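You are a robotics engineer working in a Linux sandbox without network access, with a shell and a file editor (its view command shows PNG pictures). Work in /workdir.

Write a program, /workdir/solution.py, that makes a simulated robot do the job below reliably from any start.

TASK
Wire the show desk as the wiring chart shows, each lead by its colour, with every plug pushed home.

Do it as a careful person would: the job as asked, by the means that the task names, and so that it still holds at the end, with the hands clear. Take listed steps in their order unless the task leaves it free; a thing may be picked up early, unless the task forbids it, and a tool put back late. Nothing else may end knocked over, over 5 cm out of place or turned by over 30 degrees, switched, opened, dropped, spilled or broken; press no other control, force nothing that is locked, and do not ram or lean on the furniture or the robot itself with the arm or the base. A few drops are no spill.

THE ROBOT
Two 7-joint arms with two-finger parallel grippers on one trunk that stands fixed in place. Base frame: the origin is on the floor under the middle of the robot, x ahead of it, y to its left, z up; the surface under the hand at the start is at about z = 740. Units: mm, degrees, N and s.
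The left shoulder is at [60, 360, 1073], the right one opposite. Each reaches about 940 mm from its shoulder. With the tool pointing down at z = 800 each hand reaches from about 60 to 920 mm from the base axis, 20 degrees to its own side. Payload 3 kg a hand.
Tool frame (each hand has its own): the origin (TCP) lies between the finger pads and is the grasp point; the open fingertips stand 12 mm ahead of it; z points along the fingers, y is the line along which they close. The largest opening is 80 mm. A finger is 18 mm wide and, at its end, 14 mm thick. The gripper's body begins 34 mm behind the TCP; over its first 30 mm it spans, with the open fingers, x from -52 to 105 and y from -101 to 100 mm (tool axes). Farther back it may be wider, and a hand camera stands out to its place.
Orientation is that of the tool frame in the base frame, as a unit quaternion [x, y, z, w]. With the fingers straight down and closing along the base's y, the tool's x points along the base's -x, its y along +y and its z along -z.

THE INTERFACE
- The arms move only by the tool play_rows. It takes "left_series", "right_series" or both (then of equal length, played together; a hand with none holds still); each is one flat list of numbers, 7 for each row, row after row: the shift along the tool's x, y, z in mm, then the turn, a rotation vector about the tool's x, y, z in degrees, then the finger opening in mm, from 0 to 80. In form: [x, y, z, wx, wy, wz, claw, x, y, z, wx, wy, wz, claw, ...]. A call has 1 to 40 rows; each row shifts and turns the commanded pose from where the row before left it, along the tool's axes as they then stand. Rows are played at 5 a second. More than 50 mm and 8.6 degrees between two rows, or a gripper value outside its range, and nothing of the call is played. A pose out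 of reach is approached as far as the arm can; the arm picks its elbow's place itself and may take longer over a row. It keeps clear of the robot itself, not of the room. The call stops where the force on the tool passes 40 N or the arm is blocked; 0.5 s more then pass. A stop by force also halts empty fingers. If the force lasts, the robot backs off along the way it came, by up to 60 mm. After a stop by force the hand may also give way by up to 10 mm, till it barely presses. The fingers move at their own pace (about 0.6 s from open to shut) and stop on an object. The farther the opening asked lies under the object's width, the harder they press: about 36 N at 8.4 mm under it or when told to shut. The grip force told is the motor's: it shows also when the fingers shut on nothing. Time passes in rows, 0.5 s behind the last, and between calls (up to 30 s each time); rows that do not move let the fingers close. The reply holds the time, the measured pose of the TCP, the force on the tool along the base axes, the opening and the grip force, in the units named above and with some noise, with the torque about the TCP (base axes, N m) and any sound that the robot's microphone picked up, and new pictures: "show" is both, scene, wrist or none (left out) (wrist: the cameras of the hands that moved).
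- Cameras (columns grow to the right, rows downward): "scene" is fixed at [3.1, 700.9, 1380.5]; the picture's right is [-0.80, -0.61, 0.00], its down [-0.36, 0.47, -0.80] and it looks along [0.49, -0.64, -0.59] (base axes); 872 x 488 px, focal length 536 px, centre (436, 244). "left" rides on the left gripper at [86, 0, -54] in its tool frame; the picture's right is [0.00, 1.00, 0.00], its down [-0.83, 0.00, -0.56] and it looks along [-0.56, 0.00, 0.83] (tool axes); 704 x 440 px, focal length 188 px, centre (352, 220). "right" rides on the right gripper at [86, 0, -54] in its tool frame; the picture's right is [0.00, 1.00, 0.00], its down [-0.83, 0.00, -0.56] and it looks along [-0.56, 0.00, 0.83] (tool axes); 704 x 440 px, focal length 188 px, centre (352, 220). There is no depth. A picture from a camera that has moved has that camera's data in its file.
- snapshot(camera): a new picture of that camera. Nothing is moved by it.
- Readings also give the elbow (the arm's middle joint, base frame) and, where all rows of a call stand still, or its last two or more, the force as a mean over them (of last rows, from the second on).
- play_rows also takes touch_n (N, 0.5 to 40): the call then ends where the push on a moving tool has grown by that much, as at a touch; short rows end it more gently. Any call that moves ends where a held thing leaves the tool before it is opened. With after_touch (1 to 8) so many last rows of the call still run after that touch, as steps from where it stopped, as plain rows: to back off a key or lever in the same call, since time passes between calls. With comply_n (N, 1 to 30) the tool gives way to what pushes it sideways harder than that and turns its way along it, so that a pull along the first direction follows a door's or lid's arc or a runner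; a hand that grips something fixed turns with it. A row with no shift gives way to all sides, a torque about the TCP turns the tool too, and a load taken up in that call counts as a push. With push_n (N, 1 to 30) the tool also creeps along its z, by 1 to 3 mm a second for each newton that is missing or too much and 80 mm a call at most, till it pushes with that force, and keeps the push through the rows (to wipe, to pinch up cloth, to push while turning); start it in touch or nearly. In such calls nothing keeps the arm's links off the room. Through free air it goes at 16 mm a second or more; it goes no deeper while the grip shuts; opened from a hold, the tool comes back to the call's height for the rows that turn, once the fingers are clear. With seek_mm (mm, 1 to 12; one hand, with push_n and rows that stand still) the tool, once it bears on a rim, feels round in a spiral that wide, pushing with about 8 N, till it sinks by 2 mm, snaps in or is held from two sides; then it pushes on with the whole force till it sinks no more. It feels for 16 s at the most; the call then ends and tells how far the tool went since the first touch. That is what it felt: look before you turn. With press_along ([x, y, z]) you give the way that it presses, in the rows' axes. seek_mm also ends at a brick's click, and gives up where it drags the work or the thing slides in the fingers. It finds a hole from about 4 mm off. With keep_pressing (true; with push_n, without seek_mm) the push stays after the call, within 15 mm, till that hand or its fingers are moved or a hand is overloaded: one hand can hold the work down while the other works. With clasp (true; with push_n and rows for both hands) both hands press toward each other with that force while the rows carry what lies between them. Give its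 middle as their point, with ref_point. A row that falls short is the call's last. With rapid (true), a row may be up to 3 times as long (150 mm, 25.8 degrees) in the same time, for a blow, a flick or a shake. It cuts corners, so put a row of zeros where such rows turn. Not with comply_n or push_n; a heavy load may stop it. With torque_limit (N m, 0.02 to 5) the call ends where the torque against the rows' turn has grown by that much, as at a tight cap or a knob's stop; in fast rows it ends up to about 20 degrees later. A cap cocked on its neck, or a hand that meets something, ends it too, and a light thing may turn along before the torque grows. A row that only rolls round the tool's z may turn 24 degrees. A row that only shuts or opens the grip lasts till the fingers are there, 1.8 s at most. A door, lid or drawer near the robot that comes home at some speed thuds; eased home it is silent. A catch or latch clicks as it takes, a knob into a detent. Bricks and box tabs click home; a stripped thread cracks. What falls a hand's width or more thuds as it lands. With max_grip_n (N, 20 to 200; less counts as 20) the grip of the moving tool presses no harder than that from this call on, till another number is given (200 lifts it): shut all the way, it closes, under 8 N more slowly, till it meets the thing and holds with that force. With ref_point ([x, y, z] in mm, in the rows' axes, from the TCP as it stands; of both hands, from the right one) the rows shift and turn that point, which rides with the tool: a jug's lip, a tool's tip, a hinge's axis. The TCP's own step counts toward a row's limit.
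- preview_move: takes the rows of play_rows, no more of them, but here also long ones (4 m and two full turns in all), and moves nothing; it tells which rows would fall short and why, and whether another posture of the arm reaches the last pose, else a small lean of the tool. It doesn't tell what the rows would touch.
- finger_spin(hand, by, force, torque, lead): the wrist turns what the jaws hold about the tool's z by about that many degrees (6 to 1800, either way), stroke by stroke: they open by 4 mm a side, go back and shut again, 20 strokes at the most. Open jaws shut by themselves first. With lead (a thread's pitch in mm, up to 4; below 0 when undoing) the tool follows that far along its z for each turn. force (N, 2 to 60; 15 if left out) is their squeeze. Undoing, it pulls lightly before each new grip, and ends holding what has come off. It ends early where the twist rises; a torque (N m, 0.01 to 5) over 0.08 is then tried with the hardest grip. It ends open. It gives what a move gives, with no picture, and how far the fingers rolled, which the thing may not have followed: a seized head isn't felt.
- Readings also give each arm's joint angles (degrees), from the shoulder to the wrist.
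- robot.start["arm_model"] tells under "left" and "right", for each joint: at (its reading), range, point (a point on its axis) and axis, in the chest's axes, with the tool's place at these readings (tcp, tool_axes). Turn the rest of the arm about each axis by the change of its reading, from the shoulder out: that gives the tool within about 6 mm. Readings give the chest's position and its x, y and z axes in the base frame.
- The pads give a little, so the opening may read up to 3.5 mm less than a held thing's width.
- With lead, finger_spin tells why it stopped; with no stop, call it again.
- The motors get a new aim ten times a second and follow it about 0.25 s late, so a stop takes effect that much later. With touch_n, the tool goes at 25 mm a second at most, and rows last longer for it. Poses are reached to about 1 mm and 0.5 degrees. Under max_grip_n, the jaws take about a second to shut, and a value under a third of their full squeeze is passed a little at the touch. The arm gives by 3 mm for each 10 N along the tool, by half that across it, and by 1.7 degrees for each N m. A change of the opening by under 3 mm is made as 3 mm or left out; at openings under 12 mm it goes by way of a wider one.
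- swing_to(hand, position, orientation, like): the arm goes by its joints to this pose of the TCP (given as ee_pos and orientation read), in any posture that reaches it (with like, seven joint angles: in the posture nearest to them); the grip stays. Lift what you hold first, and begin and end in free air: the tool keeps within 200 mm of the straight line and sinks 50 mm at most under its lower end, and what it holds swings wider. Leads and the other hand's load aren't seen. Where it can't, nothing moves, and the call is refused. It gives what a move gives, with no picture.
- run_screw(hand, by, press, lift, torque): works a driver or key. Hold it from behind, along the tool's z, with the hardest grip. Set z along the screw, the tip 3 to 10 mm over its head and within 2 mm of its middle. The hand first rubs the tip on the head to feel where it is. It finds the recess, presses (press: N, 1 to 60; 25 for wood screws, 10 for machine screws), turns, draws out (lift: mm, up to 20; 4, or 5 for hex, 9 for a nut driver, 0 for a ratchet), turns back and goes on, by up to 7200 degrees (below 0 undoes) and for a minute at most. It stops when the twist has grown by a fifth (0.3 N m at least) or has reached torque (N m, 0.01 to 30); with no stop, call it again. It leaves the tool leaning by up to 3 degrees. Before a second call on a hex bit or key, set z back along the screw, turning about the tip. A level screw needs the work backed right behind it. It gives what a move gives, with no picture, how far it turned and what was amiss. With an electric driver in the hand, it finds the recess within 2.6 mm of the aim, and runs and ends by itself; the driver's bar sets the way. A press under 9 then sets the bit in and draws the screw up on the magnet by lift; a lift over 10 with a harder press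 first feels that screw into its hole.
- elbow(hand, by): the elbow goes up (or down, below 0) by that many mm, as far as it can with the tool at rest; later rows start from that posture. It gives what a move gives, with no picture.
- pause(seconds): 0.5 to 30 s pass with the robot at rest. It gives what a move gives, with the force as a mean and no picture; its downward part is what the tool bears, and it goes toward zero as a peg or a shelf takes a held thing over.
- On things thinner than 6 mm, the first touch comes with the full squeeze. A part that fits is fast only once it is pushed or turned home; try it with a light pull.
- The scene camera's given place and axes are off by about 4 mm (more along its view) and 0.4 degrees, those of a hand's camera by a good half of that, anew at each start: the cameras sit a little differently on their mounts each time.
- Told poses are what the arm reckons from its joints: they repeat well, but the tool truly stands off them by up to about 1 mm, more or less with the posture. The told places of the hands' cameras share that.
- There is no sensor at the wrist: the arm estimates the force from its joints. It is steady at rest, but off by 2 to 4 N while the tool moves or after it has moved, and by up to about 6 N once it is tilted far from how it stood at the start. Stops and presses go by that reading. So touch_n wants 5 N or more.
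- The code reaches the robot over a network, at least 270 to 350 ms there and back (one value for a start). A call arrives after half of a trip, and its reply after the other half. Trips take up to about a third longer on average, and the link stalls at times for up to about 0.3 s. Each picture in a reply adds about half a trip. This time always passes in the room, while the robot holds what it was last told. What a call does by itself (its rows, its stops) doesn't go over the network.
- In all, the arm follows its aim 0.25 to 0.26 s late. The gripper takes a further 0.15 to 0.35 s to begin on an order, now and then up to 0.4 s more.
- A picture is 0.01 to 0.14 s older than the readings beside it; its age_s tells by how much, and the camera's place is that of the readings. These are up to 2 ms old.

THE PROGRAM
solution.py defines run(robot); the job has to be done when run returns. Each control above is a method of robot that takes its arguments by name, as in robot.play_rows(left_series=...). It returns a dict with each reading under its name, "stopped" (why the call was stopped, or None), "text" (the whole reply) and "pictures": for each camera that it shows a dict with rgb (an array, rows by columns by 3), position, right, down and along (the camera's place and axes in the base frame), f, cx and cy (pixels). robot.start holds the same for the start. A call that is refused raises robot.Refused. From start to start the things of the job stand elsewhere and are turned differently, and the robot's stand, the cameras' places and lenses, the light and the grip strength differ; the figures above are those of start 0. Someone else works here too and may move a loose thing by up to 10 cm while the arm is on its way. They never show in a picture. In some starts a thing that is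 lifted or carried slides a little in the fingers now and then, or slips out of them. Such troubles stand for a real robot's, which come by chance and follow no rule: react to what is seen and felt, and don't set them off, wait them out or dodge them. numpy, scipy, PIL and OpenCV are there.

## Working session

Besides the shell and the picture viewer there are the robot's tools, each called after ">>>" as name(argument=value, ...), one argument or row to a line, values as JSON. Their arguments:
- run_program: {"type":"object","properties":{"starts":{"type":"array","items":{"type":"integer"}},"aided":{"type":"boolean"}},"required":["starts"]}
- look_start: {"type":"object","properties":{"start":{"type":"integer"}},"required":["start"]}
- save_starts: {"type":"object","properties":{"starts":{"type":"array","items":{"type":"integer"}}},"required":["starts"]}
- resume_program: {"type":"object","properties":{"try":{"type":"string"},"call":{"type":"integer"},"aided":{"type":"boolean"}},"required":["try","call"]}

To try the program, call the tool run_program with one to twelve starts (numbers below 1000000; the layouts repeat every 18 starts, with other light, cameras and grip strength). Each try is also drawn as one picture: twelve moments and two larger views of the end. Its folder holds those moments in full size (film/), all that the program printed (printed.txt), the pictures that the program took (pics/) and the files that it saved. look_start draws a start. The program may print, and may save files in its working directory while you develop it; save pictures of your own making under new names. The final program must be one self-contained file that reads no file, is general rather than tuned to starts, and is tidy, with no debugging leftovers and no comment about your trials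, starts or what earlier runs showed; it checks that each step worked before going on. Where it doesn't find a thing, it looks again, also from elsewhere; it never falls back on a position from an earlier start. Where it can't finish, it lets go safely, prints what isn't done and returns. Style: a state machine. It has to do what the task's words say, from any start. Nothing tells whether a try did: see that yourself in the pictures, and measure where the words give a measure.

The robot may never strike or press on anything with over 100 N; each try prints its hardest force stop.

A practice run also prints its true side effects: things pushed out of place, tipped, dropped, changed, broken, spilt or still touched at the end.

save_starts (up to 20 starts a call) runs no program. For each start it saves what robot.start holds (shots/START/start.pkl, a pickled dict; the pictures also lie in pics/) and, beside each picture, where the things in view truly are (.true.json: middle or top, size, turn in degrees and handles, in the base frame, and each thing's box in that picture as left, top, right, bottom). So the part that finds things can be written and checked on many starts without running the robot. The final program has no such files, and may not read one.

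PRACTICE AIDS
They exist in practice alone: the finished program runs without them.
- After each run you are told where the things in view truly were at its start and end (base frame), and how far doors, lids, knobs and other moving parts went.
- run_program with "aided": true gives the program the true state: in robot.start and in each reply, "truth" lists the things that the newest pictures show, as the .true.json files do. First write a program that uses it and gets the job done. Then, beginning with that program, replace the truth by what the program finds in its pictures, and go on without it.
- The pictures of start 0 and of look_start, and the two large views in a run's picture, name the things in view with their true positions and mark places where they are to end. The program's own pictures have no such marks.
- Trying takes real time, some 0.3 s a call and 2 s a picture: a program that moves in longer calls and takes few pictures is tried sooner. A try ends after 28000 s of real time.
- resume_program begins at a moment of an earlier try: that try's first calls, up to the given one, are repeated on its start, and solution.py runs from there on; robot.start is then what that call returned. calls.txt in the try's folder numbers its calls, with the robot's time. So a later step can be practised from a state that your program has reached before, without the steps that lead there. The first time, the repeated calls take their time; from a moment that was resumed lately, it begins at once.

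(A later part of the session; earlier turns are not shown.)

```bash
cd /workdir && cat src/p_job.py
```

```text
# ---------------------------------------------------------------------------------- the job

MAX_TRIES = 14                      # for each plug


class Job:
    """The state machine: each state is a method that returns the next one, or None at the end."""

    def __init__(self, robot):
        self.robot = robot
        self.arms = [Arm(robot, name) for name in ('left', 'right')]
        self.arm = None             # the arm that is out over the desk
        self.chart = None
        self.ends = []
        self.cords = {}             # what each arm's last survey showed
        self.fresh = set()          # the arms whose survey is newer than the last handling
        self.searches = 0           # surveys in a row that missed a plug
        self.planner = None
        self.end = self.grasp = None
        self.held = None            # the pose of the held plug in the tool's frame
        self.pushes = 0

    def run(self):
        state = self.find_desk
        while state:
            try:
                state = state()
            except self.robot.Refused as refusal:
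                print(f'A move was refused: {refusal}')
                state = {self.finish: None, self.give_up: self.finish}.get(state, self.give_up)
        if not self.ends:
            print('Not done: no lead is plugged in.')
        for end in self.ends:
            if not end.home:
                print(f'Not done: the {end.colour} plug is not home in the {end.name}.')

    def use(self, arm):
        """Makes room for this arm."""
        if arm is not self.arm:
            self.arms[self.arms.index(arm) - 1].park()
            self.arm = arm
        return arm

    # ------------------------------------------------------------------ the desk and its chart

    def find_desk(self):
        row = find_row([arm.view() for arm in self.arms])
        for x in (420.0, 560.0):
            row = row or find_row([arm.look(tool_at(x, 220.0 * arm.side, 340.0)) for arm in self.arms])
        if row is None:
            print('The devices were not found.')
            return None
        for arm in self.arms:
            arm.shift_frame(row)
        return self.find_chart

    def find_chart(self):
        for x, y, z, tilt in ((-90, 20, 340, 42), (-130, 60, 310, 40), (-130, -20, 380, 30), (-70, -40, 300, 45)):
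            self.chart = read_chart(self.use(self.arms[y < 0]).look(tool_at(x, y, z, tilt=tilt)))
            if self.chart:
                return self.find_sockets
        print('The chart could not be read.')
        return self.finish

    def find_sockets(self):
        left, right = self.arms
        views = {left: [], right: []}
        for shift in (0, 25, -25):
            found = {}
            for arm in (left, right):
                self.use(arm).swing(tool_at(-110, 0, 210, tilt=10))
                for y, yaw in ((20, 0), (110, 28), (130, -28), (245, -12), (340, 6), (310, 24)):
                    x, aside, _ = -105 * heading(yaw * arm.side)
                    spot = tool_at(x, arm.side * y + aside + shift, 105, arm.side * yaw, 22)
                    views[arm].append(arm.look(spot))
                arm.move(tool_at(-100, arm.pose.p[1], SURVEY_Z))
                found[arm] = measure_sockets(views[arm])
            if all(found.values()) and self.assign_sockets({arm: found[arm][2] for arm in found}):
                for arm, (mount, origin, _) in found.items():
                    arm.mount = mount
                    arm.shift_frame(origin)
                return self.survey
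        print('The sockets were not found.')
        return self.finish

    def assign_sockets(self, found):
        """Makes the ends from the sockets that each arm saw; False unless they are all there."""
        left, right = self.arms
        ys = [*found[left], *(y for y in found[right] if y < found[left][-1] - 15)]
        if len(ys) != MIXER_PORTS + DEVICE_PORTS:
            return False
        first = int(np.argmin([np.ptp(np.diff(ys[k:k + MIXER_PORTS])) for k in range(DEVICE_PORTS + 1)]))
        mixer, devices = ys[first:first + MIXER_PORTS], ys[:first] + ys[first + MIXER_PORTS:]
        if np.ptp(np.diff(mixer)) > 8:
            return False
        for colour, (on_mixer, on_device) in self.chart.items():
            arm = left if on_device < first else right
            pair = []
            for name, y in (('mixer', mixer[on_mixer]), ('device', devices[on_device])):
                own = min(found[arm], key=lambda other: abs(other - y))
                pair.append(End(colour, name, arm, own if abs(own - y) < 8 else y))
            pair[0].partner, pair[1].partner = pair[1], pair[0]
            self.ends += pair
        return True

    # ------------------------------------------------------------------ looking and choosing

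    def survey(self):
        """Looks over this arm's half of the desk: which plugs are home, and where the rest lie."""
        arm = self.arm
        dx, dy = ((0, 0), (-30, 60), (-15, -60))[self.searches % 3]
        spots = [tool_at(x + dx, (y + dy) * arm.side, SURVEY_Z, tilt=-18)
                 for x, y in ((-45, 70), (-150, 215), (-45, 360))]
        if arm.off_by(spots[0])[0] > arm.off_by(spots[-1])[0]:
            spots.reverse()
        arm.rise(CARRY_Z + 15)
        views = [arm.look(spot) for spot in spots]
        area = Area(arm.side)
        self.cords[arm] = Cords(views, area)
        ends = [end for end in self.ends if end.arm is arm]
        for end in ends:
            self.check_socket(views, end)
        for colour in COLOURS:
            empty = sorted((end for end in ends if end.colour == colour and not end.plug), key=lambda end: end.y)
            plugs = [plug for plug in find_plugs(views, colour, area) if not self.is_shadow(plug)] if empty else []
            plugs = sorted(plugs[:len(empty)], key=lambda plug: plug.pose.p[1])
            if 0 < len(plugs) < len(empty):
                empty = [min(empty, key=lambda end: abs(end.y - plugs[0].pose.p[1]))]
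            for end, plug in zip(empty, plugs):
                end.plug = plug
        self.cords[arm].drop_shadows([end.plug for end in self.ends if end.plug and end.colour == 'black'])
        if self.searches < 2 and any(not end.plug and end.tries < MAX_TRIES for end in ends):
            self.searches += 1
            return self.survey
        for end in ends:
            if not end.plug and end.partner.plug:
                end.plug = self.cords[arm].far_end(end.partner.plug)
        self.searches = 0
        self.fresh.add(arm)
        return self.choose

    def is_shadow(self, plug):
        """Whether what looks like a black plug lies where a coloured one leaves no room for it."""
        return plug.colour == 'black' and plug.pose.p[2] < 12 and any(
            over_plug(end.plug, plug.pose.p) < 5
            for end in self.ends if end.plug and end.colour != 'black' and not end.in_socket)

    @staticmethod
    def check_socket(views, end):
        """Notes whether this end's socket has its plug in it, and whether that is home."""
        end.plug = None
        if end.tries:
            plug = fit_plug(views, end.colour, end.seat, IN_SOCKET)
            clear = plug.match > 0.7
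            if body_share(views, plug) > 0.5 and (clear or end.home):
                end.plug = plug if clear else Plug(end.colour, end.seat)
        end.home = end.home and end.plug is not None and not (end.plug.match and end.has_shifted())

    def choose(self):
        todo = [end for end in self.ends if not end.home and end.tries < MAX_TRIES]
        stale = [arm for arm in self.arms if arm not in (self.cords if todo else self.fresh)]
        if stale:
            self.use(stale[0])
            return self.survey
        if not todo:
            return self.finish
        self.planner = Planner(self.ends, [end for end in todo if end.plug], self.cords)
        for end in self.planner.ranking(self.arm):
            if end.arm not in self.fresh:
                self.use(end.arm)
                return self.survey
            grasp = self.planner.grasps[end]
            if grasp is None or end.missed:
                grasp = plan_tug(end, self.cords[end.arm], self.planner.solids(end)) or grasp
            if grasp:
                self.use(end.arm)
                self.end, self.grasp = end, grasp
                end.tries += 1
                self.fresh.clear()
                return self.tug if grasp.on_cord else self.pick
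        for end in todo:
            end.tries += MAX_TRIES // 3
        self.fresh.clear()
        self.use(todo[0].arm)
        return self.survey

    # ------------------------------------------------------------------ handling

    def hover(self, **options):
        arm, tool = self.arm, self.grasp.tool
        x, y, z = tool.p
        return (arm.swing(tool_at(np.clip(x, -150, -60), y, TRAVEL_Z, facing(tool), -8)) and
                arm.move(tool.at_height(max(HOVER_Z, z + 30)), grip=self.grasp.gap, step=30.0, rest=2, **options))

    def close(self):
        """Feels down to the grasp and shuts the fingers; False if something was in their way."""
        arm, tool = self.arm, self.grasp.tool
        arm.feel(arm.corrected(tool))
        if arm.pose.p[2] > tool.p[2] + 3.0:
            return False
        return arm.move(grip=0, rest=2)

    def tug(self):
        arm, end, path = self.arm, self.end, self.grasp.path
        end.missed, end.tugged = False, np.vstack([end.tugged, self.grasp.tool.p])
        if self.hover() and self.close() and 1.0 < arm.gap < 4 * CORD_RADIUS:
            arm.feel(arm.aim.shifted([0, 0, 7.0]), *path, path[-1].shifted([0, 0, -5.0]))
        return self.let_go

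    def pick(self):
        arm, end, plug = self.arm, self.end, self.end.plug
        if not self.hover(look=True):
            return self.survey
        seen = fit_plug([arm.view()], plug.colour, plug.pose, UNDER_HAND)
        end.doubted = not end.doubted and (seen.match < 0.5 or np.linalg.norm(seen.pose.p - plug.pose.p) > 3.5)
        if end.doubted:
            return self.survey
        shut = self.close()
        upright, on_edge = (shut and abs(arm.gap + 1.1 - size) < 1.2 for size in (plug.kind.width, plug.kind.height))
        end.missed = not (upright or on_edge)
        if end.missed:
            return self.let_go
        ahead = (plug.pose.p - arm.pose.p) @ heading(plug.pose.yaw)
        fingers = level(*arm.pose.p[:2], plug.pose.p[2], facing(arm.pose))
        self.held = arm.pose.inverse() @ fingers.nudged([ahead, 0, 0, 0, -plug.pose.pitch, 0])
        self.pushes = 0
        if upright and end.in_socket:
            return self.square_up
        arm.move(*self.grasp.path, step=8.0)
        return self.lift if upright else self.tip_over

    def tip_over(self):
        """Sets a plug that lies on its edge down in the open, and pushes it over with a fingertip."""
        arm, end = self.arm, self.end
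        self.lay_down()
        end.tip_way = -end.tip_way
        arm.move(grip=end.plug.kind.height + 16, rest=2)
        stroke = ((6, 6.0), (15, 7.5), (27, 10.0))
        arm.move(*(arm.aim.shifted([0, end.tip_way * y, z]) for y, z in stroke), step=3.0, touch_n=9.0)
        return self.let_go

    def holding(self):
        return self.arm.gap > KINDS[self.end.colour].height - 4

    def see_held(self):
        """Updates where the plug sits in the fingers; False unless it could go in like that."""
        arm, colour = self.arm, self.end.colour
        view = arm.view()
        pads = [arm.pose.out(box([-PAD - 1, PAD + 1], side * np.array([0, FINGER]) + side * arm.gap / 2, [-11, 13]))
                for side in (-1, 1)]
        view.open = ~view.stencil(*pads) if colour == 'black' else np.ones_like(view.open)
        plug = fit_plug([view], colour, arm.pose @ self.held, IN_HAND, 8.0)
        clear = plug.match > 0.6
        if clear:
            self.held = arm.pose.inverse() @ plug.pose
        home = self.tool_for(0.0)
        return self.holding() and (clear or not self.pushes) and -5 < -home.pitch < 24 and hand_room(home, arm.gap) > 1

    def tool_for(self, standoff):
        """The tool's pose that holds the plug square before its socket, this far from home."""
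        return self.end.seat.shifted([-standoff, 0, 0]) @ self.held.inverse()

    def standoff(self):
        return self.end.seat.p[0] - (self.arm.pose @ self.held).p[0]

    def lift(self):
        arm = self.arm
        arm.move(arm.aim.shifted(-8 * heading(facing(arm.aim))).at_height(CARRY_Z), step=15.0)
        return self.carry if self.holding() else self.let_go

    def carry(self):
        """Takes the plug to before its socket and looks at it there, with the bare table behind it."""
        arm, end, there = self.arm, self.end, True
        if self.planner.under_a_cord(end):
            # Close along the panels that cord slides off behind, where it would else be drawn taut.
            there = arm.feel(*(tool_at(-55, y, CARRY_Z + 5, tilt=TILT) for y in (arm.aim.p[1], end.y)), force=13.0)
        there = there and arm.move(tool_at(-110, end.y, CARRY_Z + 5, tilt=-25), step=20.0, look=True)
        return self.line_up if there and self.see_held() and self.pushes < 3 else self.lay_down

    def line_up(self):
        arm, tip = self.arm, KINDS[self.end.colour].tip
        before = self.tool_for(tip + 6)
        if not (arm.move(before.at_height(CARRY_Z), step=20.0) and arm.feel(before, force=12.0) and self.holding()):
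            return self.lay_down
        arm.move(arm.corrected(self.tool_for(tip + 3)), rest=1)
        return self.push

    def square_up(self):
        """Sets a plug straight that is partly in its socket."""
        self.arm.feel(self.arm.corrected(self.tool_for(max(self.standoff(), 0.0) + 0.3)), force=15.0)
        return self.push

    def push(self):
        arm, end, tip = self.arm, self.end, KINDS[self.end.colour].tip
        self.pushes += 1
        end.pushed_to = None
        arm.play([[0.0] * 7] * 10, arm.aim, push_n=30, seek_mm=2 + 2 * self.pushes, press_along=arm.pose.R[0].tolist())
        snapped = 'snap' in arm.reply['text']
        if self.holding() and self.standoff() < tip - 3:
            # The search may end at the snap, which comes a little before the plug is home.
            arm.feel(arm.aim.shifted([max(self.standoff() + 10, 1), 0, 0]), force=35.0)
            snapped = snapped or 'snap' in arm.reply['text']
        end.home = self.standoff() < (4.0 if snapped else 1.0)
        arm.give_way()
        if end.home or not self.holding():
            return self.let_go
        arm.move(arm.aim.shifted([self.standoff() - tip - 6, 0, 0]), step=8.0)
        return self.lift

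    def lay_down(self):
        arm = self.arm
        if self.holding():
            flat = self.planner.free_spot(self.end, arm.pose.p) @ self.held.inverse()
            tool = tool_at(*flat.p, facing(flat), np.clip(-flat.pitch, -5, 16))
            arm.rise(CARRY_Z)
            arm.move(tool.at_height(CARRY_Z), step=20.0)
            arm.feel(tool.shifted([0, 0, 1.5]))
        return self.let_go

    def let_go(self):
        arm = self.arm
        if arm.grip == 0:
            arm.move(grip=max(arm.gap + 6, CORD_GAP), rest=2)
        arm.rise(CARRY_Z + 15)
        return self.survey

    def give_up(self):
        if self.arm and self.arm.grip == 0:
            self.lay_down()
            self.let_go()
        return self.finish

    def finish(self):
        for arm in self.arms:
            arm.park()
        return None


def run(robot):
    Job(robot).run()
```

```bash
cd /workdir && cat src/g_order.py src/f_grasp.py src/m_arm.py
```

```text
# ---------------------------------------------------------------------------------- the order

@dataclass(eq=False)
class End:
    """A socket that the chart wants filled, and the plug that is meant for it."""
    colour: str
    name: str
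    arm: 'Arm'
    y: float
    plug: Plug = None               # as last seen
    partner: 'End' = None
    home: bool = False
    pushed_to: Pose = None          # its plug's pose as first seen after the last push
    tries: int = 0
    doubted: bool = False           # the last close look didn't bear the survey out
    missed: bool = False            # the last grasp failed
    tip_way: int = 1                # to which side its plug is tipped next, if it lies on its edge
    tugged: np.ndarray = field(default_factory=NOTHING.copy)    # where its cord has been taken

    @property
    def seat(self):
        """The pose of a plug that is home."""
        return level(-BODY / 2, self.y, SOCKET_HEIGHT)

    @property
    def pose(self):
        return self.plug.pose if self.plug else self.seat

    @property
    def in_socket(self):
        return self.plug is not None and np.linalg.norm(self.plug.pose.p - self.seat.p) < 12

    def has_shifted(self):
        """Whether the plug stands out of its socket or askew, or has moved since it was pushed."""
        self.pushed_to = self.pushed_to or self.pose
        return any(pose.p[0] - self.pose.p[0] > depth or abs(pose.yaw - self.pose.yaw) > angle
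                   for pose, depth, angle in ((self.seat, 1.6, 5.0), (self.pushed_to, 0.7, 2.8)))

    def dragged(self):
        """The likely pose of this end's plug once its partner has gone home first."""
        side = np.sign(self.partner.y - self.y)
        forward, sideways, _ = self.partner.seat.p - self.partner.pose.p
        push = forward * np.clip(0.25 - side * sideways / 300, 0.03, 0.7)
        swing = np.clip(0.2 * side * sideways + 0.4 * max(forward - 70, 0), 0, 60)
        return level(*self.pose.p + [push, -0.6 * side * push, 0], self.pose.yaw - side * swing)


class Planner:
    """Weighs the orders in which the loose plugs could go in by how many get covered or dragged on the way."""

    def __init__(self, ends, loose, cords):
        self.ends, self.loose, self.cords = ends, loose, cords
        self.around = {end: cords[end.arm].around(end.plug) for end in loose}
        self.grasps = {end: plan_grasp(end.arm, end.plug, np.vstack(list(self.around[end].values())), self.solids(end))
                       if end.plug.match else None for end in loose}

    def solids(self, end):
        """The points of all plugs but this end's, with the first stretch of cord of those in sockets."""
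        others = [other for other in self.ends if other.plug and other is not end]
        stub = box(-BODY / 2 - BOOT - np.arange(4, 21, 4), [-3, 3], [0])
        return np.vstack([NOTHING, *(other.plug.top() for other in others),
                          *(other.pose.out(stub) for other in others if other.in_socket)])

    def bend(self, end, poses):
        """The y of a lead's bend once its ends are at these poses."""
        pair = (end, end.partner)
        points = self.cords[end.arm].points[end.colour]
        if all(poses[e].p[2] == SOCKET_HEIGHT or e.home for e in pair) or not len(points):
            return np.mean([poses[e].p[1] for e in pair])
        far = sum(np.linalg.norm(points - e.pose.p, axis=1) for e in pair)
        y = points[np.abs(far - min(far.max(), CORD_LENGTH + 30)).argmin(), 1]
        for e in pair:
            forward, sideways, _ = poses[e].p - e.pose.p
            y += 0.5 * sideways + 0.3 * forward * np.sign(e.y - e.partner.y)
        return y

    def risks(self, colour, seated):
        """How much this lead hinders each loose plug, once these of its ends have gone home."""
        pair = [end for end in self.ends if end.colour == colour]
        poses = {end: end.seat if end in seated else end.dragged() if seated and not end.home else end.pose
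                 for end in pair}
        tops = {end: Plug(colour, poses[end]).top() for end in pair}
        if seated:
            cord, blur = guess_cord(*poses.values(), self.bend(pair[0], poses))
        risks = []
        for end in self.loose:
            plug = Plug(end.colour, poses.get(end, end.pose))
            if seated:
                far = np.linalg.norm(cord - plug.pose.p, axis=1) > 70 if end in pair else slice(None)
                risk = hindrance(plug, cord[far], blur[far])
            else:
                risk = hindrance(plug, self.around[end][colour])
            risk = max(risk, hindrance(plug, np.vstack([tops[other] for other in pair if other is not end])))
            if end in pair and end not in seated:
                grasp = plan_grasp(end.arm, plug)
                risk += (grasp.cost if grasp else 1.0) + (plug.pose.p[0] - end.pose.p[0]) / 100
            risks.append(risk)
        return np.array(risks)

    def costs(self):
        """For each loose end, the cost of the best order that begins with it."""
        sets, bits = np.arange(1 << len(self.loose)), np.arange(len(self.loose))[:, None]
        done = sets >> bits & 1
        step = np.zeros(done.shape)
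        for colour in COLOURS:
            own = [k for k, end in enumerate(self.loose) if end.colour == colour]
            for state in itertools.product((0, 1), repeat=len(own)):
                seated = [self.loose[k] for k, flag in zip(own, state) if flag]
                step[:, (done[own].T == state).all(axis=1)] += self.risks(colour, seated)[:, None]
        step[:, 0] = [grasp.cost if grasp else 1.0 for grasp in self.grasps.values()]
        step = np.minimum(step, 1.0) * (1 + 0.05 * done.sum(axis=0))
        for k, other in enumerate(self.loose):
            # A lead with one end in is easily dragged by its neighbours, and a plug near the panels under them.
            half = done[self.loose.index(other.partner)] if other.partner in self.loose else other.partner.home
            harm = (0.6 * half + 0.15 * np.exp(min(other.pose.p[0] + 40, 0) / 30)) * (1 - done[k])
            step[[end.arm is other.arm and end.colour != other.colour for end in self.loose]] += harm
        to_go = np.zeros(len(sets))
        for _ in self.loose:
            total = np.where(done, np.inf, step + to_go[sets | 1 << bits])
            to_go = np.append(total.min(axis=0)[:-1], 0.0)
        return dict(zip(self.loose, total[:, 0]))

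    def ranking(self, arm):
        """The loose ends, best first.  The arm that is at work goes on where it is all the same."""
        costs = self.costs() if self.loose else {}
        costs = {end: cost + 0.05 * (end.arm is not arm) + 0.1 * end.tries for end, cost in costs.items()}
        return sorted(costs, key=lambda end: (not end.in_socket, costs[end]))

    def under_a_cord(self, end):
        """Whether a lead that is plugged in runs close behind this end's plug."""
        return any(len(within(self.around[end][other.colour], end.pose.out([-70, 0, 0]), 60))
                   for other in self.ends if other.home and other.colour != end.colour)

    def free_spot(self, end, place):
        """A pose on the table near this place where this end's plug can be laid down and gripped again."""
        cords = [points for colour, points in self.around[end].items() if colour != end.colour]
        points, z = np.vstack([self.solids(end), *cords]), end.plug.kind.height / 2

        def cost(spot):
            crowding = [hindrance(Plug(end.colour, spot.shifted([0, y, 0])), points) for y in (0, 0, -28, 28)]
            too_far = np.linalg.norm(spot.p - end.partner.pose.p) > 0.8 * CORD_LENGTH or abs(spot.p[1]) > 440
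            return 0.5 * sum(crowding) + np.linalg.norm(spot.p - place) / 500 + 2 * too_far

        return min((level(x, place[1] + y, z) for x in range(-70, -171, -25) for y in range(-100, 101, 20)), key=cost)


# ---------------------------------------------------------------------------------- grasps

PAD, FINGER, FINGERTIP = 9.0, 14.0, 12.0    # a finger's half width, its thickness, its end past the TCP
TILT, GRIP_BACK = 8.0, 3.0                  # the usual grasp: the TCP lies this far behind a body's middle
AT_A_CORD, AT_A_PLUG, OVER_A_CORD = 1.2, 2.0, 5.4       # heights of the fingertips
CORD_GAP = 12.0                             # the opening for a cord

HAND_POINTS = np.vstack([
    box([-21, 21], np.linspace(-102, 102, 35), [-34]),
    box([-26, 26], np.linspace(-102, 102, 35), [-50, -90]),
    box([-52], [-30, 0, 30], [-47, -80]),
    box([70, 105], [-16, 16], [-35, -50]),
])


@dataclass
class Grasp:
    tool: Pose
    gap: float
    cost: float = 0.0
    path: tuple = ()                # the tool's poses as it draws what it holds along the table
    on_cord: bool = False


def reach_down(point, yaw, tilt=TILT, tips=AT_A_CORD):
    """The tool over this point, with its fingertips at the height tips."""
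    c, s, _ = heading(tilt)
    return tool_at(point[0], point[1], tips + FINGERTIP * c + PAD * abs(s), yaw, tilt)


def usual_grasp(plug):
    return reach_down(plug.pose.out([-GRIP_BACK, 0, 0]), plug.pose.yaw, tips=AT_A_PLUG)


def hand_room(tool, gap):
    """The least distance of the hand from the devices and from what stands on them or out of them."""
    fingers = tool.out(box([-PAD, PAD], np.array([-1, 1]) * (gap / 2 + FINGER), [-8, FINGERTIP]))
    x, _, z = tool.out(HAND_POINTS).T
    steps = ((-BODY - BOOT, SOCKET_HEIGHT + 5), (0.0, DEVICE_HEIGHT + 3), (42.0, DEVICE_HEIGHT + 100))
    return min(-fingers[:, 0].max(), *(np.maximum(front - x, z - top).min() for front, top in steps))


def finger_room(tool, gap, points, thickness=FINGER):
    """How far these points stay from the fingers and the space between them, all the way down."""
    x, y, z = level(*tool.out([0, 0, FINGERTIP]), facing(tool)).into(points).T
    z = z + PAD * abs(tool.R[2, 0])
    slant = np.clip(z, 0, None) * np.tan(np.radians(tool.pitch))
    room = outside(x, y, np.minimum(slant, 0) - PAD, np.maximum(slant, 0) + PAD,
                   gap / 2 + thickness + np.clip(z - 22, 0, 17))
    return room[z > -CORD_RADIUS - 0.5].min(initial=np.inf)


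def within(points, place, distance):
    """Those of the points that lie this near to the place, seen from above."""
    return points[np.hypot(*(points - place)[:, :2].T) < distance]


def over_plug(plug, points):
    """How far each point lies outside the plug's body and tip, seen from above."""
    x, y, _ = plug.pose.into(points).T
    return np.minimum(outside(x, y, -BODY / 2, BODY / 2, plug.kind.width / 2),
                      outside(x, y, 0, BODY / 2 + plug.kind.tip, 3.5))


def hindrance(plug, points, blur=2.0):
    """How likely things at these points are to bar the fingers from this plug, from 0 to 1."""
    x, y, _ = plug.pose.into(points).T
    beside = expit(-outside(x, y, -BODY / 2, 7, plug.kind.width / 2 + 20) / blur)
    over = expit(-(over_plug(plug, points) + 1) / blur)
    return np.maximum(over, beside * np.where(points[:, 2] > 8, 1.0, 0.3)).max(initial=0.0)


def plan_grasp(arm, plug, cords=NOTHING, solids=NOTHING):
    """The best way to take this plug and nothing else, clear of the cords and solids; or None."""
    kind = plug.kind
    cords, solids = within(cords, plug.pose.p, 70), within(solids, plug.pose.p, 70)
    above = cords[cords[:, 2] > plug.pose.p[2] - 2]
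    free_from = plug.pose.into(above[over_plug(plug, above) < -1])[:, 0].min(initial=np.inf)
    if free_from < BODY / 2:
        return None
    retreat = max(BODY / 2 + kind.tip + 3 - free_from, 0)       # a tip is drawn out from under a cord
    shallow = 0.4 if kind.round else 0.3
    tilts = [(np.clip(lean + plug.pose.pitch, -20, 16), cost)
             for lean, cost in ((TILT, 0.0), (12.0, 0.05), (16.0, 0.12), (0.0, 0.15))]
    choices = ([(skew, abs(skew) / 60) for skew in range(-30, 31, 6)],
               # at the last two tilts the plug may have to be laid down and taken anew
               [*tilts, (TILT, 0.6), (-20.0, 0.6)],
               [(GRIP_BACK, 0.0), (7.0, 0.1), (0.0, 0.1)],
               # the fingertips may stay above a cord that lies flat, or press down one that hangs
               [((AT_A_PLUG, FINGER), 0.0), ((OVER_A_CORD, FINGER), shallow), ((OVER_A_CORD, 2.0), shallow + 0.2)],
               [(9.0, 0.0), (5.5, 0.08), (3.5, 0.25)])
    options = sorted((sum(cost for _, cost in option), *(value for value, _ in option))
                     for option in itertools.product(*choices))
    for cost, skew, tilt, back, (tips, thickness), slack in options:
        if cost > 0.8:
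            break
        c, s, _ = heading(abs(skew))
        gap = (kind.width + 2 * PAD * s) / c + slack
        tips = max(tips, plug.pose.p[2] - kind.height / 2)
        tool = reach_down(plug.pose.out([-back, 0, 0]), plug.pose.yaw + skew, tilt, tips)
        path = (tool.shifted([0, 0, 4.0] - retreat * heading(plug.pose.yaw)),) if retreat else ()
        if (finger_room(tool, gap, cords, thickness) > 0.5 and finger_room(tool, gap, solids) > slack / 4
                and hand_room(tool, gap) > 4 and arm.reaches(tool)
                and all(finger_room(pose, kind.width, solids) > 0 for pose in path)):
            return Grasp(tool, gap, cost + retreat / 150, path)
    return None


def cord_holds(end, cords, solids):
    """The grasps that could take this end's cord, each with the cord's length from there to the plug."""
    boot, half = BODY / 2 + BOOT, CORD_LENGTH / 2
    near = [end.pose.nudged([-boot - 2, 0, 0, 0, 0, 0]), *cords.trace(end.plug, half + 10)]
    far = cords.trace(end.partner.plug, half - 10) if end.partner.plug else []
    spots = [(spot, boot + 5 * k) for k, spot in enumerate(near)]
    spots += [(spot, boot + CORD_LENGTH - 5 * k) for k, spot in enumerate(far, 1)]
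    own = np.array([[*spot.p[:2], CORD_RADIUS, length] for spot, length in spots])
    others = np.vstack([points for colour, points in cords.points.items() if colour != end.colour])
    solids = np.vstack([solids, end.plug.top()])
    for spot, length in spots[::2]:
        close = within(np.vstack([others, own[np.abs(own[:, 3] - length) > 40, :3]]), spot.p, 60)
        flat, holds = close[close[:, 2] < 8], []
        for skew in (0, -18, 18, -36, 36):
            tool, gap = reach_down(spot.p, wrap(spot.yaw + skew, 180.0)), CORD_GAP + abs(skew) / 2.7
            if length < CORD_LENGTH - 80 and hand_room(tool, gap) > 5 and finger_room(tool, gap, solids) > 2:
                risk = (0.6 * (finger_room(tool, gap, close) < 0.5) + 0.7 * (finger_room(tool, gap, flat) < -0.5)
                        + 1.0 * (finger_room(tool, gap, close, 1.0) < 0))
                holds.append(Grasp(tool, gap, risk + abs(skew) / 200 + 0.5 * len(within(end.tugged, spot.p, 12))))
        if holds:
            yield min(holds, key=lambda hold: hold.cost), length


def drawn_along(plug, spot, length, angle, distance):
    """How the hand and the plug move when the cord is drawn from a spot, at an angle to the line from the plug.

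    Returns a pair of motions for each quarter of the way.  The plug trails like a cart, once the
    cord is taut.
    """
    link = (spot - plug.pose.p)[:2]
    span, way = np.linalg.norm(link), heading(bearing(link) + angle)
    motions = []
    for gone in np.linspace(0, distance, 5)[1:]:
        taut = max(gone - 0.8 * max(length - span, 0), 0)
        swing = angle - 2 * np.degrees(np.arctan(np.tan(np.radians(angle) / 2) * np.exp(-taut / span)))
        motions.append([level(*spot + along * way, swing) @ level(*-spot) for along in (gone, taut)])
    return motions


def plan_tug(end, cords, solids):
    """How to draw a plug that can't be gripped to a free place by its cord; or None."""
    arm, plug = end.arm, end.plug
    others = within(np.vstack([*cords.around(plug, 170).values(), solids]), plug.pose.p, 220)
    aloft = np.vstack([points[points[:, 2] > 12] for points in cords.points.values()])
    options = []
    for hold, length in cord_holds(end, cords, solids):
        widest = 160 if length < 50 else 80         # close behind the plug, the cord is stiff enough to push
        for angle, distance in itertools.product(range(-widest, widest + 1, 20), (35, 55, 80, 110, 150)):
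            motions = drawn_along(plug, hold.tool.p, length, angle, distance)
            hand, drawn = motions[-1][0].out(hold.tool.p), Plug(plug.colour, motions[-1][1] @ plug.pose)
            slack = CORD_LENGTH + 2 * (BODY / 2 + BOOT) - length - np.linalg.norm(hand - end.partner.pose.p)
            moved = np.linalg.norm(drawn.pose.p - plug.pose.p)
            if hand[0] > -280 and abs(hand[1]) < 440 and slack > 25 and moved > 20 and drawn.pose.p[0] < -60:
                cost = hold.cost + distance / 600 + length / 600 + (drawn.pose.yaw / 130) ** 2 + abs(angle) / 200
                cost += max(-hand[0] - 220, 0) / 200 + max(-drawn.pose.p[0] - 160, 0) / 100
                cost += 1.2 * hindrance(drawn, within(others, drawn.pose.p, 70), 5.0)
                options.append((cost + 0.5 * (hand_room(usual_grasp(drawn), 30) < 12), hold, motions))
    best = None
    for cost, hold, motions in sorted(options, key=lambda option: option[0]):
        if best and cost > best.cost:
            break
        for tilt, about in itertools.product((TILT, -10.0, -25.0), (0, 180)):
            tool = reach_down(hold.tool.p, facing(hold.tool) + about, tilt)
            path = tuple((hand @ tool).shifted([0, 0, 7.0]) for hand, _ in motions)
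            if all(arm.reaches(pose) and hand_room(pose, hold.gap) > 5 and finger_room(pose, CORD_GAP, solids) > 2
                   for pose in (tool, *path)):
                cost += 0.3 * any(finger_room(pose, 5.0, aloft) < 0 for pose in path)
                cost += 0.05 * sum((over_plug(Plug(plug.colour, motion @ plug.pose), others) < 0).any()
                                   for _, motion in motions)
                if best is None or cost < best.cost:
                    best = Grasp(tool, hold.gap, cost, path, on_cord=True)
                break
    return best

# ---------------------------------------------------------------------------------- the arms

SHOULDER = np.array([60.0, 360.0, 1073.0])      # the left one, in the base frame
HOVER_Z, CARRY_Z, TRAVEL_Z, SURVEY_Z = 63.0, 75.0, 140.0, 160.0     # heights of the TCP
GIVE = 0.3                                      # mm for each N on the tool
UPRIGHT = [0.0, 0.0, 0.0, 130.0, 0.0, 60.0, 0.0]    # joint angles with the elbow over the shoulder


class Arm:
    """One arm: its last reading, the pose it was last told, and moves to poses in its frame."""

    def __init__(self, robot, name):
        self.robot, self.name = robot, name
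        self.side = 1 if name == 'left' else -1
        self.frame = level(0, 0, TABLE_HEIGHT)      # the desk frame as this arm reckons it
        self.mount = np.zeros(6)                    # the error of its camera's mount
        self._note(robot.start)
        self.aim, self.grip = self.pose, min(self.gap, 80.0)

    def _note(self, reply):
        self.reply = reply
        self.pose = self.frame.inverse() @ Pose(np.array(reply[self.name + '_ee_pos'], float),
                                                Rotation.from_quat(reply[self.name + '_orientation']).as_matrix())
        self.gap = float(reply[self.name + '_finger_gap'])

    def _arrive(self, reply, end):
        """Notes the reply to a move that was to lead to the pose end; True if nothing stopped it."""
        self._note(reply)
        shift, angle = self.off_by(end)
        self.aim = self.pose if reply['stopped'] or shift > 2.5 or angle > 1.0 else end
        return not reply['stopped']

    def shift_frame(self, origin):
        """Takes this pose as the origin of the desk frame from now on."""
        self.frame = self.frame @ origin
        self.pose, self.aim = origin.inverse() @ self.pose, origin.inverse() @ self.aim

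    def off_by(self, pose):
        """How far the tool stands from this pose, in mm and in degrees."""
        return (np.linalg.norm(pose.p - self.pose.p),
                np.degrees(Rotation.from_matrix(pose.R.T @ self.pose.R).magnitude()))

    def corrected(self, pose):
        """The aim that brings the tool to this nearby pose, given how far it stands off its aim now."""
        return pose.shifted(self.aim.p - self.pose.p)

    def reaches(self, tool):
        """Whether the arm can go down to this pose and up again without folding or twisting too far."""
        x, y, z = (self.frame @ tool.at_height(CARRY_Z)).out([0, 0, -207]) - SHOULDER * [1, self.side, 1]
        outward = self.side * wrap(facing(tool))
        return np.hypot(np.hypot(x, y) - 88, z) > 225 and -165 < outward < 115 + 0.5 * self.side * bearing([x, y])

    def play(self, rows, end, **options):
        """Plays rows that lead to the pose end; True if nothing stopped them."""
        series = {self.name + '_series': [float(x) for row in rows for x in row]}
        return self._arrive(self.robot.play_rows(**series, **options), end)

    def swing(self, pose):
        """Goes through free air by the joints, since straight moves let the elbow drift aside."""
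        goal = self.frame @ pose
        try:
            reply = self.robot.swing_to(hand=self.name, position=goal.p.tolist(), like=UPRIGHT,
                                        orientation=Rotation.from_matrix(goal.R).as_quat().tolist())
        except self.robot.Refused:
            return self.move(pose)
        return self._arrive(reply, pose)

    def move(self, *poses, grip=None, step=40.0, rest=0, look=False, **options):
        """Goes through these poses in straight lines; True if nothing stopped it."""
        self.grip = self.grip if grip is None else float(np.clip(grip, 0, 80))
        rows, ends, here = [], [], self.aim
        for pose in poses:
            spin = Rotation.from_matrix(here.R.T @ pose.R).as_rotvec(degrees=True)
            count = int(np.ceil(max(np.linalg.norm(pose.p - here.p) / step, np.linalg.norm(spin) / 7, 1)))
            shift = (pose.p - here.p) / count
            for _ in range(count):
                change = np.concatenate([shift @ here.R, spin / count])
                here = here.nudged(change)
                rows.append([*change, self.grip])
                ends.append(here)
        for _ in range(max(rest, int(look))):
            rows.append([0.0] * 6 + [self.grip])
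            ends.append(here)
        for first in range(0, len(rows), 40):
            last = min(first + 40, len(rows))
            if look and last == len(rows):
                options['show'] = 'wrist'
            if not self.play(rows[first:last], ends[last - 1], **options):
                return False
        return True

    def feel(self, *poses, force=9.0, **options):
        """Goes slowly through these poses and stops at a touch; True if there was none."""
        return self.move(*poses, step=10.0, touch_n=force, **options)

    def give_way(self):
        """Takes the strain out of the arm, which would else spring forward when it lets go."""
        force = np.array(self.reply[self.name + '_force']) @ self.frame.R
        if np.linalg.norm(force) > 8:
            self.move(self.aim.shifted(GIVE * force))
            self.aim = self.pose

    def view(self):
        """The picture of this hand's camera as it stands now."""
        picture = (self.reply.get('pictures') or {}).get(self.name)
        if picture is None:
            picture = self.robot.snapshot(camera=self.name)['pictures'][self.name]
        return View(picture, self.frame, self.pose, self.gap, self.mount)

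    def look(self, pose):
        """The picture from this pose, with the fingers out of the way."""
        self.swing(pose)
        self.move(pose, grip=80, look=True)
        return self.view()

    def rise(self, z):
        """Goes straight up to at least this height."""
        if self.aim.p[2] < z:
            self.move(self.aim.at_height(z), step=20.0)

    def park(self):
        rest = tool_at(-120.0, 370.0 * self.side, 300.0)
        if self.off_by(rest)[0] > 10:
            self.rise(SURVEY_Z)
            self.swing(rest)
```

```bash
cd /workdir && cat src/a_base.py src/b_view.py src/c_desk.py
```

```text
"""Wire the show desk as its chart shows.

The program finds the row of devices, reads the chart and measures the sockets.  Then it looks
over the leads, chooses the next plug so that no cord comes to lie on one that is still loose, and
pushes it home, till the pictures show every plug in its socket.

Lengths are in mm and angles in degrees.  Poses are in the desk frame: its origin lies on the table
at the middle of the devices' fronts, with x into the panels, y to the left and z up.
"""
import itertools
from dataclasses import dataclass, field
from functools import cached_property

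import cv2
import numpy as np
from scipy import ndimage
from scipy.optimize import least_squares
from scipy.spatial.transform import Rotation
from scipy.special import expit

TABLE_HEIGHT = 740.0
DEVICE_HEIGHT, SOCKET_HEIGHT = 60.0, 32.0
MIXER_PORTS, DEVICE_PORTS = 8, 6

BODY, BOOT = 28.0, 10.0             # lengths of a plug's body and of its strain relief
CORD_RADIUS, CORD_LENGTH = 2.2, 400.0


@dataclass(frozen=True)
class Kind:
    """A lead's colour (hue; None for black) and the shape of its plugs."""
    hue: float
    width: float
    height: float
    tip: float
    round: bool


KINDS = {
    'yellow': Kind(46.0, 21.0, 12.0, 9.0, False),
    'green': Kind(135.0, 16.0, 14.0, 13.0, False),
    'red': Kind(2.0, 15.0, 15.0, 30.0, True),
    'orange': Kind(25.0, 17.0, 11.0, 9.0, False),
    'black': Kind(None, 13.0, 13.0, 10.0, True),
    'blue': Kind(218.0, 21.0, 12.0, 9.0, False),
}
COLOURS = list(KINDS)
NOTHING = np.zeros((0, 3))          # no points


# ---------------------------------------------------------------------------------- geometry

def heading(yaw):
    yaw = np.radians(yaw)
    return np.stack([np.cos(yaw), np.sin(yaw), np.zeros_like(yaw)], axis=-1)


def bearing(vector):
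    return np.degrees(np.arctan2(vector[1], vector[0]))


def wrap(angle, period=360.0):
    return (angle + period / 2) % period - period / 2


def box(xs, ys, zs):
    """All points with these x, y and z values."""
    return np.stack(np.meshgrid(xs, ys, zs, indexing='ij'), axis=-1).reshape(-1, 3).astype(float)


def outside(x, y, back, front, half_width):
    """How far points lie outside a rectangle along the x axis; below 0 within it."""
    along, across = np.maximum(back - x, x - front), np.abs(y) - half_width
    return np.hypot(np.maximum(along, 0), np.maximum(across, 0)) + np.minimum(np.maximum(along, across), 0)


@dataclass(eq=False)
class Pose:
    """A place and the axes that go with it."""
    p: np.ndarray
    R: np.ndarray

    def out(self, points):
        return np.asarray(points, float) @ self.R.T + self.p

    def into(self, points):
        return (np.asarray(points, float) - self.p) @ self.R

    def __matmul__(self, other):
        return Pose(self.out(other.p), self.R @ other.R)

    def inverse(self):
        return Pose(-self.p @ self.R, self.R.T)

    def shifted(self, shift):
        return Pose(self.p + shift, self.R)

    def at_height(self, z):
        return Pose(np.array([self.p[0], self.p[1], z]), self.R)

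    def nudged(self, change):
        """Shifted by change[:3] and turned by change[3:], both along its own axes."""
        change = np.asarray(change, float)
        return self @ Pose(change[:3], Rotation.from_rotvec(change[3:], degrees=True).as_matrix())

    @property
    def yaw(self):
        return bearing(self.R[:, 0])

    @property
    def pitch(self):
        """How far the x axis points upward."""
        return np.degrees(np.arcsin(np.clip(self.R[2, 0], -1, 1)))


def level(x, y, z, yaw=0.0):
    """The upright pose at this place that faces along yaw."""
    c, s, _ = heading(yaw)
    return Pose(np.array([x, y, z], float), np.array([[c, -s, 0.0], [s, c, 0.0], [0.0, 0.0, 1.0]]))


def tool_at(x, y, z, yaw=0.0, tilt=0.0):
    """Fingers down, camera behind them, facing along yaw; tilt swings the fingers forward."""
    c, s, _ = heading(tilt)
    return level(x, y, z, yaw) @ Pose(np.zeros(3), np.array([[-c, 0.0, s], [0.0, 1.0, 0.0], [-s, 0.0, -c]]))


def facing(tool):
    return bearing(tool.R[:, 1]) - 90.0


# ---------------------------------------------------------------------------------- pictures

HUE_BANDS = {                       # lowest hue, highest hue, least chroma against the grey level
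    'yellow': (36, 66, 0.30), 'green': (75, 170, 0.15), 'red': (-20, 13, 0.25),
    'orange': (13, 36, 0.40), 'blue': (195, 245, 0.22),
}


def pixel_values(image, pixels, beyond=0.0):
    """The image's values at these (column, row) places, between pixels too."""
    if image.ndim == 3:
        return np.stack([pixel_values(image[..., k], pixels, beyond) for k in range(3)], axis=-1)
    return ndimage.map_coordinates(image, [pixels[..., 1], pixels[..., 0]], np.float32, 1, cval=beyond)


def disc(size):
    return cv2.getStructuringElement(cv2.MORPH_ELLIPSE, (size, size))


class Paint:
    """Which pixels of a picture have which lead's colour, once its greys are made neutral."""

    def __init__(self, rgb, usable, span):
        """span: a width in pixels that no black thing of interest fills."""
        grey = rgb.mean(axis=2)
        plain = usable & (grey > 0.8 * np.median(grey[usable])) & (np.ptp(rgb, axis=2) < 0.3 * grey)
        white = np.median(rgb[plain if plain.sum() > 200 else usable], axis=0)
        self.rgb = cv2.GaussianBlur((rgb / np.maximum(white, 1)).astype(np.float32), (0, 0), 0.6)
        self.grey = self.rgb.mean(axis=2)
        hue = cv2.cvtColor(self.rgb, cv2.COLOR_RGB2HSV)[..., 0]
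        spread = np.ptp(self.rgb, axis=2)
        chroma = spread / np.clip(self.grey * 1.4, 0.5, 1.0)
        self.masks = {colour: ((hue - low) % 360 < high - low) & (chroma > least) & usable
                      for colour, (low, high, least) in HUE_BANDS.items()}
        self.hued = np.any(list(self.masks.values()), axis=0)
        ground = cv2.morphologyEx(np.minimum(self.grey, 1.15), cv2.MORPH_CLOSE, disc(int(span) | 1))
        self.masks['black'] = (self.grey < 0.6 * ground) & (spread < 0.13) & usable & ~self.hued
        self._strengths = {'black': -np.log(self.grey + 0.1) / 0.8}

    def foreign(self, colour):
        return self.hued & ~self.masks[colour]

    def strength(self, colour):
        """An image that is about 1 on this colour and 0 on the greys around it."""
        if colour not in self._strengths:
            mix = np.cos(np.radians(KINDS[colour].hue - np.array([0, 120, 240])))
            tint = self.rgb @ mix.astype(np.float32) / np.sqrt(self.grey + 0.05)
            tint[self.foreign(colour)] = 0
            own = self.masks[colour]
            self._strengths[colour] = np.clip(tint / (np.median(tint[own]) if own.any() else 1.0), -0.2, 1.0)
        return self._strengths[colour]


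class View:
    """A hand camera's picture, with the camera's pose corrected for the error of its mount."""

    def __init__(self, picture, frame, tool, gap, mount):
        self.rgb = np.asarray(picture['rgb'])[..., :3].astype(np.float32)
        self.grey = self.rgb.mean(axis=2)
        u, _, v = np.linalg.svd(np.column_stack([picture[k] for k in ('right', 'down', 'along')]))
        self.told = frame.inverse() @ Pose(np.asarray(picture['position'], float), u @ v)
        self.camera = self.told.nudged(mount)
        self.f = float(picture['f'])
        self.centre = np.array([picture['cx'], picture['cy']]) - 0.5
        self.tool, self.gap = tool, gap
        self.open = self._past_gripper()

    @cached_property
    def paint(self):
        return Paint(self.rgb, self.open, np.clip(45 * self.f / self.camera.p[2], 25, 75))

    def project(self, points, camera=None):
        q = (camera or self.camera).into(points)
        return self.centre + self.f * q[..., :2] / np.maximum(q[..., 2:], 1e-3)

    def on_panel(self, pixel):
        """The point of the devices' fronts that shows at this pixel."""
        ray = self.camera.R @ [*(pixel - self.centre) / self.f, 1.0]
        return self.camera.p - ray * self.camera.p[0] / ray[0]

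    def sample(self, image, points, beyond=0.0):
        return pixel_values(image, self.project(points), beyond)

    def sees(self, points):
        return self.sample(self.open, points) > 0.99

    def outline(self, points):
        """The convex outline of these points in the picture."""
        return cv2.convexHull(self.project(points).astype(np.float32))[:, 0]

    def stencil(self, *solids):
        """The pixels that these convex solids cover."""
        mask = np.zeros(self.grey.shape, np.uint8)
        for solid in solids:
            corners = np.clip(self.outline(solid), -4000, 4000)
            cv2.fillConvexPoly(mask, np.round(corners * 16).astype(np.int32), 1, shift=4)
        return mask.astype(bool)

    def _past_gripper(self):
        solids = [box([-25, 25], [-110, 110], [-60, -32])]
        for side in (-1, 1):
            inner = self.gap / 2 - 3
            pad = box([-12, 12], side * (inner + np.array([0, 20])), [-13, 15])
            root = box([-14, 14], side * (inner + np.array([6, 36])), [-40, -24])
            solids += [pad, np.vstack([pad[pad[:, 2] < 0], root])]
        return ~self.stencil(*(self.tool.out(solid) for solid in solids))


def colour_share(views, colour, points, covered=0.0):
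    """For each point, the share of the views that show this colour there.

    Another lead's colour, which may lie over it, counts as the share covered.
    """
    own = seen = 0.0
    for view in views:
        pixels = view.project(points)
        own = own + pixel_values(view.paint.masks[colour], pixels)
        if covered:
            own = own + covered * pixel_values(view.paint.foreign(colour), pixels)
        seen = seen + pixel_values(view.open, pixels)
    return own / np.maximum(seen, 1.0)


# ---------------------------------------------------------------------------------- the devices

def find_row(views):
    """The desk frame, from the long edge between the devices' dark tops and their light fronts.

    None where no such edge shows.
    """
    along, depth = np.arange(-600.0, 601.0, 4.0), np.arange(330.0, 900.0, 2.0)
    grid = np.stack(np.broadcast_arrays(depth[:, None], along, DEVICE_HEIGHT), axis=-1)
    logs = [np.where(view.open, np.log(view.grey + 8), np.nan) for view in views]
    best = (0.0, None, None, None)
    for yaw in np.arange(-30.0, 30.1, 1.0):
        points = level(0, 0, 0, yaw).out(grid)
        edge = np.zeros(grid.shape[:2])
        for view, log in zip(views, logs):
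            light = view.sample(log, points, np.nan)
            front = np.roll(light, 2, axis=0)
            top = np.maximum(np.roll(light, -2, axis=0), np.roll(light, -4, axis=0))
            edge = np.maximum(edge, np.clip(np.nan_to_num(front - top) / 0.6, 0, 1) ** 2)
        score = edge[5:-5].sum(axis=1)
        k = int(score.argmax()) + 5
        if score.max() > best[0]:
            best = (score.max(), yaw, depth[k], edge[k - 2:k + 3].max(axis=0))
    score, yaw, front, edge = best
    if score < 70:
        return None
    runs, _ = ndimage.label(ndimage.binary_closing(ndimage.binary_opening(edge > 0.3, [1] * 4), [1] * 25))
    span = along[runs == np.bincount(runs[runs > 0]).argmax()]
    return level(0, 0, 0, yaw) @ level(front, (span[0] + span[-1]) / 2, 0)


def socket_marks(view):
    """The pixels at the middles of the dark sockets that this view shows on the light panels."""
    cell = 0.5
    along = view.camera.p[1] + np.arange(230.0, -230.0, -cell)
    height = SOCKET_HEIGHT + np.arange(24.0, -24.0, -cell)
    points = np.stack(np.broadcast_arrays(0.0, along, height[:, None]), axis=-1)
    light = cv2.GaussianBlur(view.sample(view.grey, points), (0, 0), 1.0)
    seen = view.sees(points)
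    panel = np.minimum(*(cv2.morphologyEx(light, cv2.MORPH_CLOSE, np.ones(size, np.uint8))
                         for size in ((29, 41), (1, 45))))
    dark = 1 - light / np.maximum(panel, 1)
    blobs, _ = ndimage.label(ndimage.binary_opening(dark > 0.25, disc(7)))
    marks = []
    for k, (rows, cols) in enumerate(ndimage.find_objects(blobs), 1):
        blob = blobs == k
        tall, wide = (rows.stop - rows.start) * cell, (cols.stop - cols.start) * cell
        if not (4 <= tall <= 14 and 5 <= wide <= 20 and blob[rows, cols].mean() > 0.65):
            continue
        near = ndimage.binary_dilation(blob, iterations=4)
        ring = ndimage.binary_dilation(near, iterations=5) & ~near
        if not seen[ring].all() or np.percentile(light[ring], 5) < 0.72 * np.median(light[ring]):
            continue
        weight = np.clip(dark / np.median(dark[blob]) - 0.25, 0, 0.5) * near
        middle = np.tensordot(weight, points, 2) / weight.sum()
        if abs(middle[2] - SOCKET_HEIGHT) < 13:
            marks.append(view.project(middle))
    return marks


def measure_sockets(views):
    """Fits one camera's mount error and the line of sockets to views from several sides.

    Returns the mount error, the corrected desk frame and the sockets' y from left to right, or None.
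    """
    mount = np.zeros(6)
    for _ in range(2):
        marks = []
        for view in views:
            view.camera = view.told.nudged(mount)
            marks += [(view.on_panel(pixel)[1], view, pixel) for pixel in socket_marks(view)]
        marks.sort(key=lambda mark: -mark[0])
        cuts = np.flatnonzero(np.diff([mark[0] for mark in marks]) < -14) + 1
        groups = [[marks[k] for k in group] for group in np.split(np.arange(len(marks)), cuts) if len(group) >= 2]
        if len(groups) < 5:
            return None

        def errors(x):
            cameras = {view: view.told.nudged(x[:6]) for view in views}
            points = level(x[6], 0, 0, x[7]).out(box([0], x[8:], [SOCKET_HEIGHT]))
            misses = [(view.project(point, cameras[view]) - pixel) / 0.4
                      for point, group in zip(points, groups) for _, view, pixel in group]
            return np.concatenate([*misses, x[:3] / 5.0, x[3:6] / 0.3])

        first = [*mount, 0.0, 0.0, *(np.median([mark[0] for mark in group]) for group in groups)]
        fit = least_squares(errors, first, loss='soft_l1')
        mount = fit.x[:6]
    if np.median(np.abs(fit.fun[:-6])) > 2.0:
        return None
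    return mount, level(fit.x[6], 0, 0, fit.x[7]), fit.x[8:]


def read_chart(view):
    """For each colour, the number of its port on the mixer and on the devices, from the left.

    None unless the whole chart shows.
    """
    along, rise = np.arange(340.0, -340.0, -1.0), np.arange(340.0, 0.0, -1.0)[:, None]
    easel = np.stack(np.broadcast_arrays(110 + 0.5 * rise, along, DEVICE_HEIGHT + 0.87 * rise), axis=-1)
    paint = Paint(view.sample(view.rgb, easel), view.sees(easel), 41)
    ends = []
    for colour in HUE_BANDS:
        parts, _ = ndimage.label(paint.masks[colour])
        strokes = []
        for k, (rows, _) in enumerate(ndimage.find_objects(parts), 1):
            part, tall = parts == k, rows.stop - rows.start
            if tall > 40 and part.sum() < 20 * tall:
                strokes.append([(np.flatnonzero(part[row]).mean(), row) for row in (rows.start, rows.stop - 1)])
        ends += sorted(strokes, key=lambda stroke: stroke[0][1] - stroke[1][1])[:1]
    if len(ends) < 3:
        return None
    upper, lower = np.transpose(ends, (1, 0, 2))
    mixer, devices = read_ports(paint, upper, 1, MIXER_PORTS), read_ports(paint, lower, -1, DEVICE_PORTS)
    return mixer and devices and {colour: (mixer[colour], devices[colour]) for colour in COLOURS}


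def read_ports(paint, ends, inward, count):
    """The number of the port at which each colour's line ends, along one row of the chart's ports."""
    ink = paint.rgb.min(axis=2)
    slope = np.median([(a[1] - b[1]) / (a[0] - b[0] + 1e-6) for a, b in itertools.combinations(ends, 2)])
    cols = np.arange(ink.shape[1], dtype=float)
    rows = slope * cols + np.median(ends[:, 1] - slope * ends[:, 0])
    light = np.min([pixel_values(ink, np.column_stack([cols, rows - inward * d])) for d in (0, 2)], axis=0)
    left, right = int(ends[:, 0].min()), int(ends[:, 0].max())
    runs, _ = ndimage.label(light < 0.6 * np.median(light[left:right + 1]))
    width = np.median(np.bincount(runs)[runs[ends[:, 0].astype(int)]])
    ports = [(run.start + run.stop) // 2 for run, in ndimage.find_objects(runs)
             if 0.7 * width < run.stop - run.start < 1.4 * width and left - 8 * width < run.start < right + 8 * width]
    found = []
    for number, col in enumerate(ports):
        first, last = sorted(int(rows[col] + inward * width * d) for d in (0.65, 1.1))
        stub = np.s_[first:last + 1, max(col - 5, 0):col + 6]
        share = {colour: paint.masks[colour][stub].mean() for colour in COLOURS}
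        colour = max(share, key=share.get)
        if share[colour] > 0.2:
            found.append((colour, number))
    return dict(found) if len(ports) == count and len(found) == len(dict(found)) == len(COLOURS) else None
```

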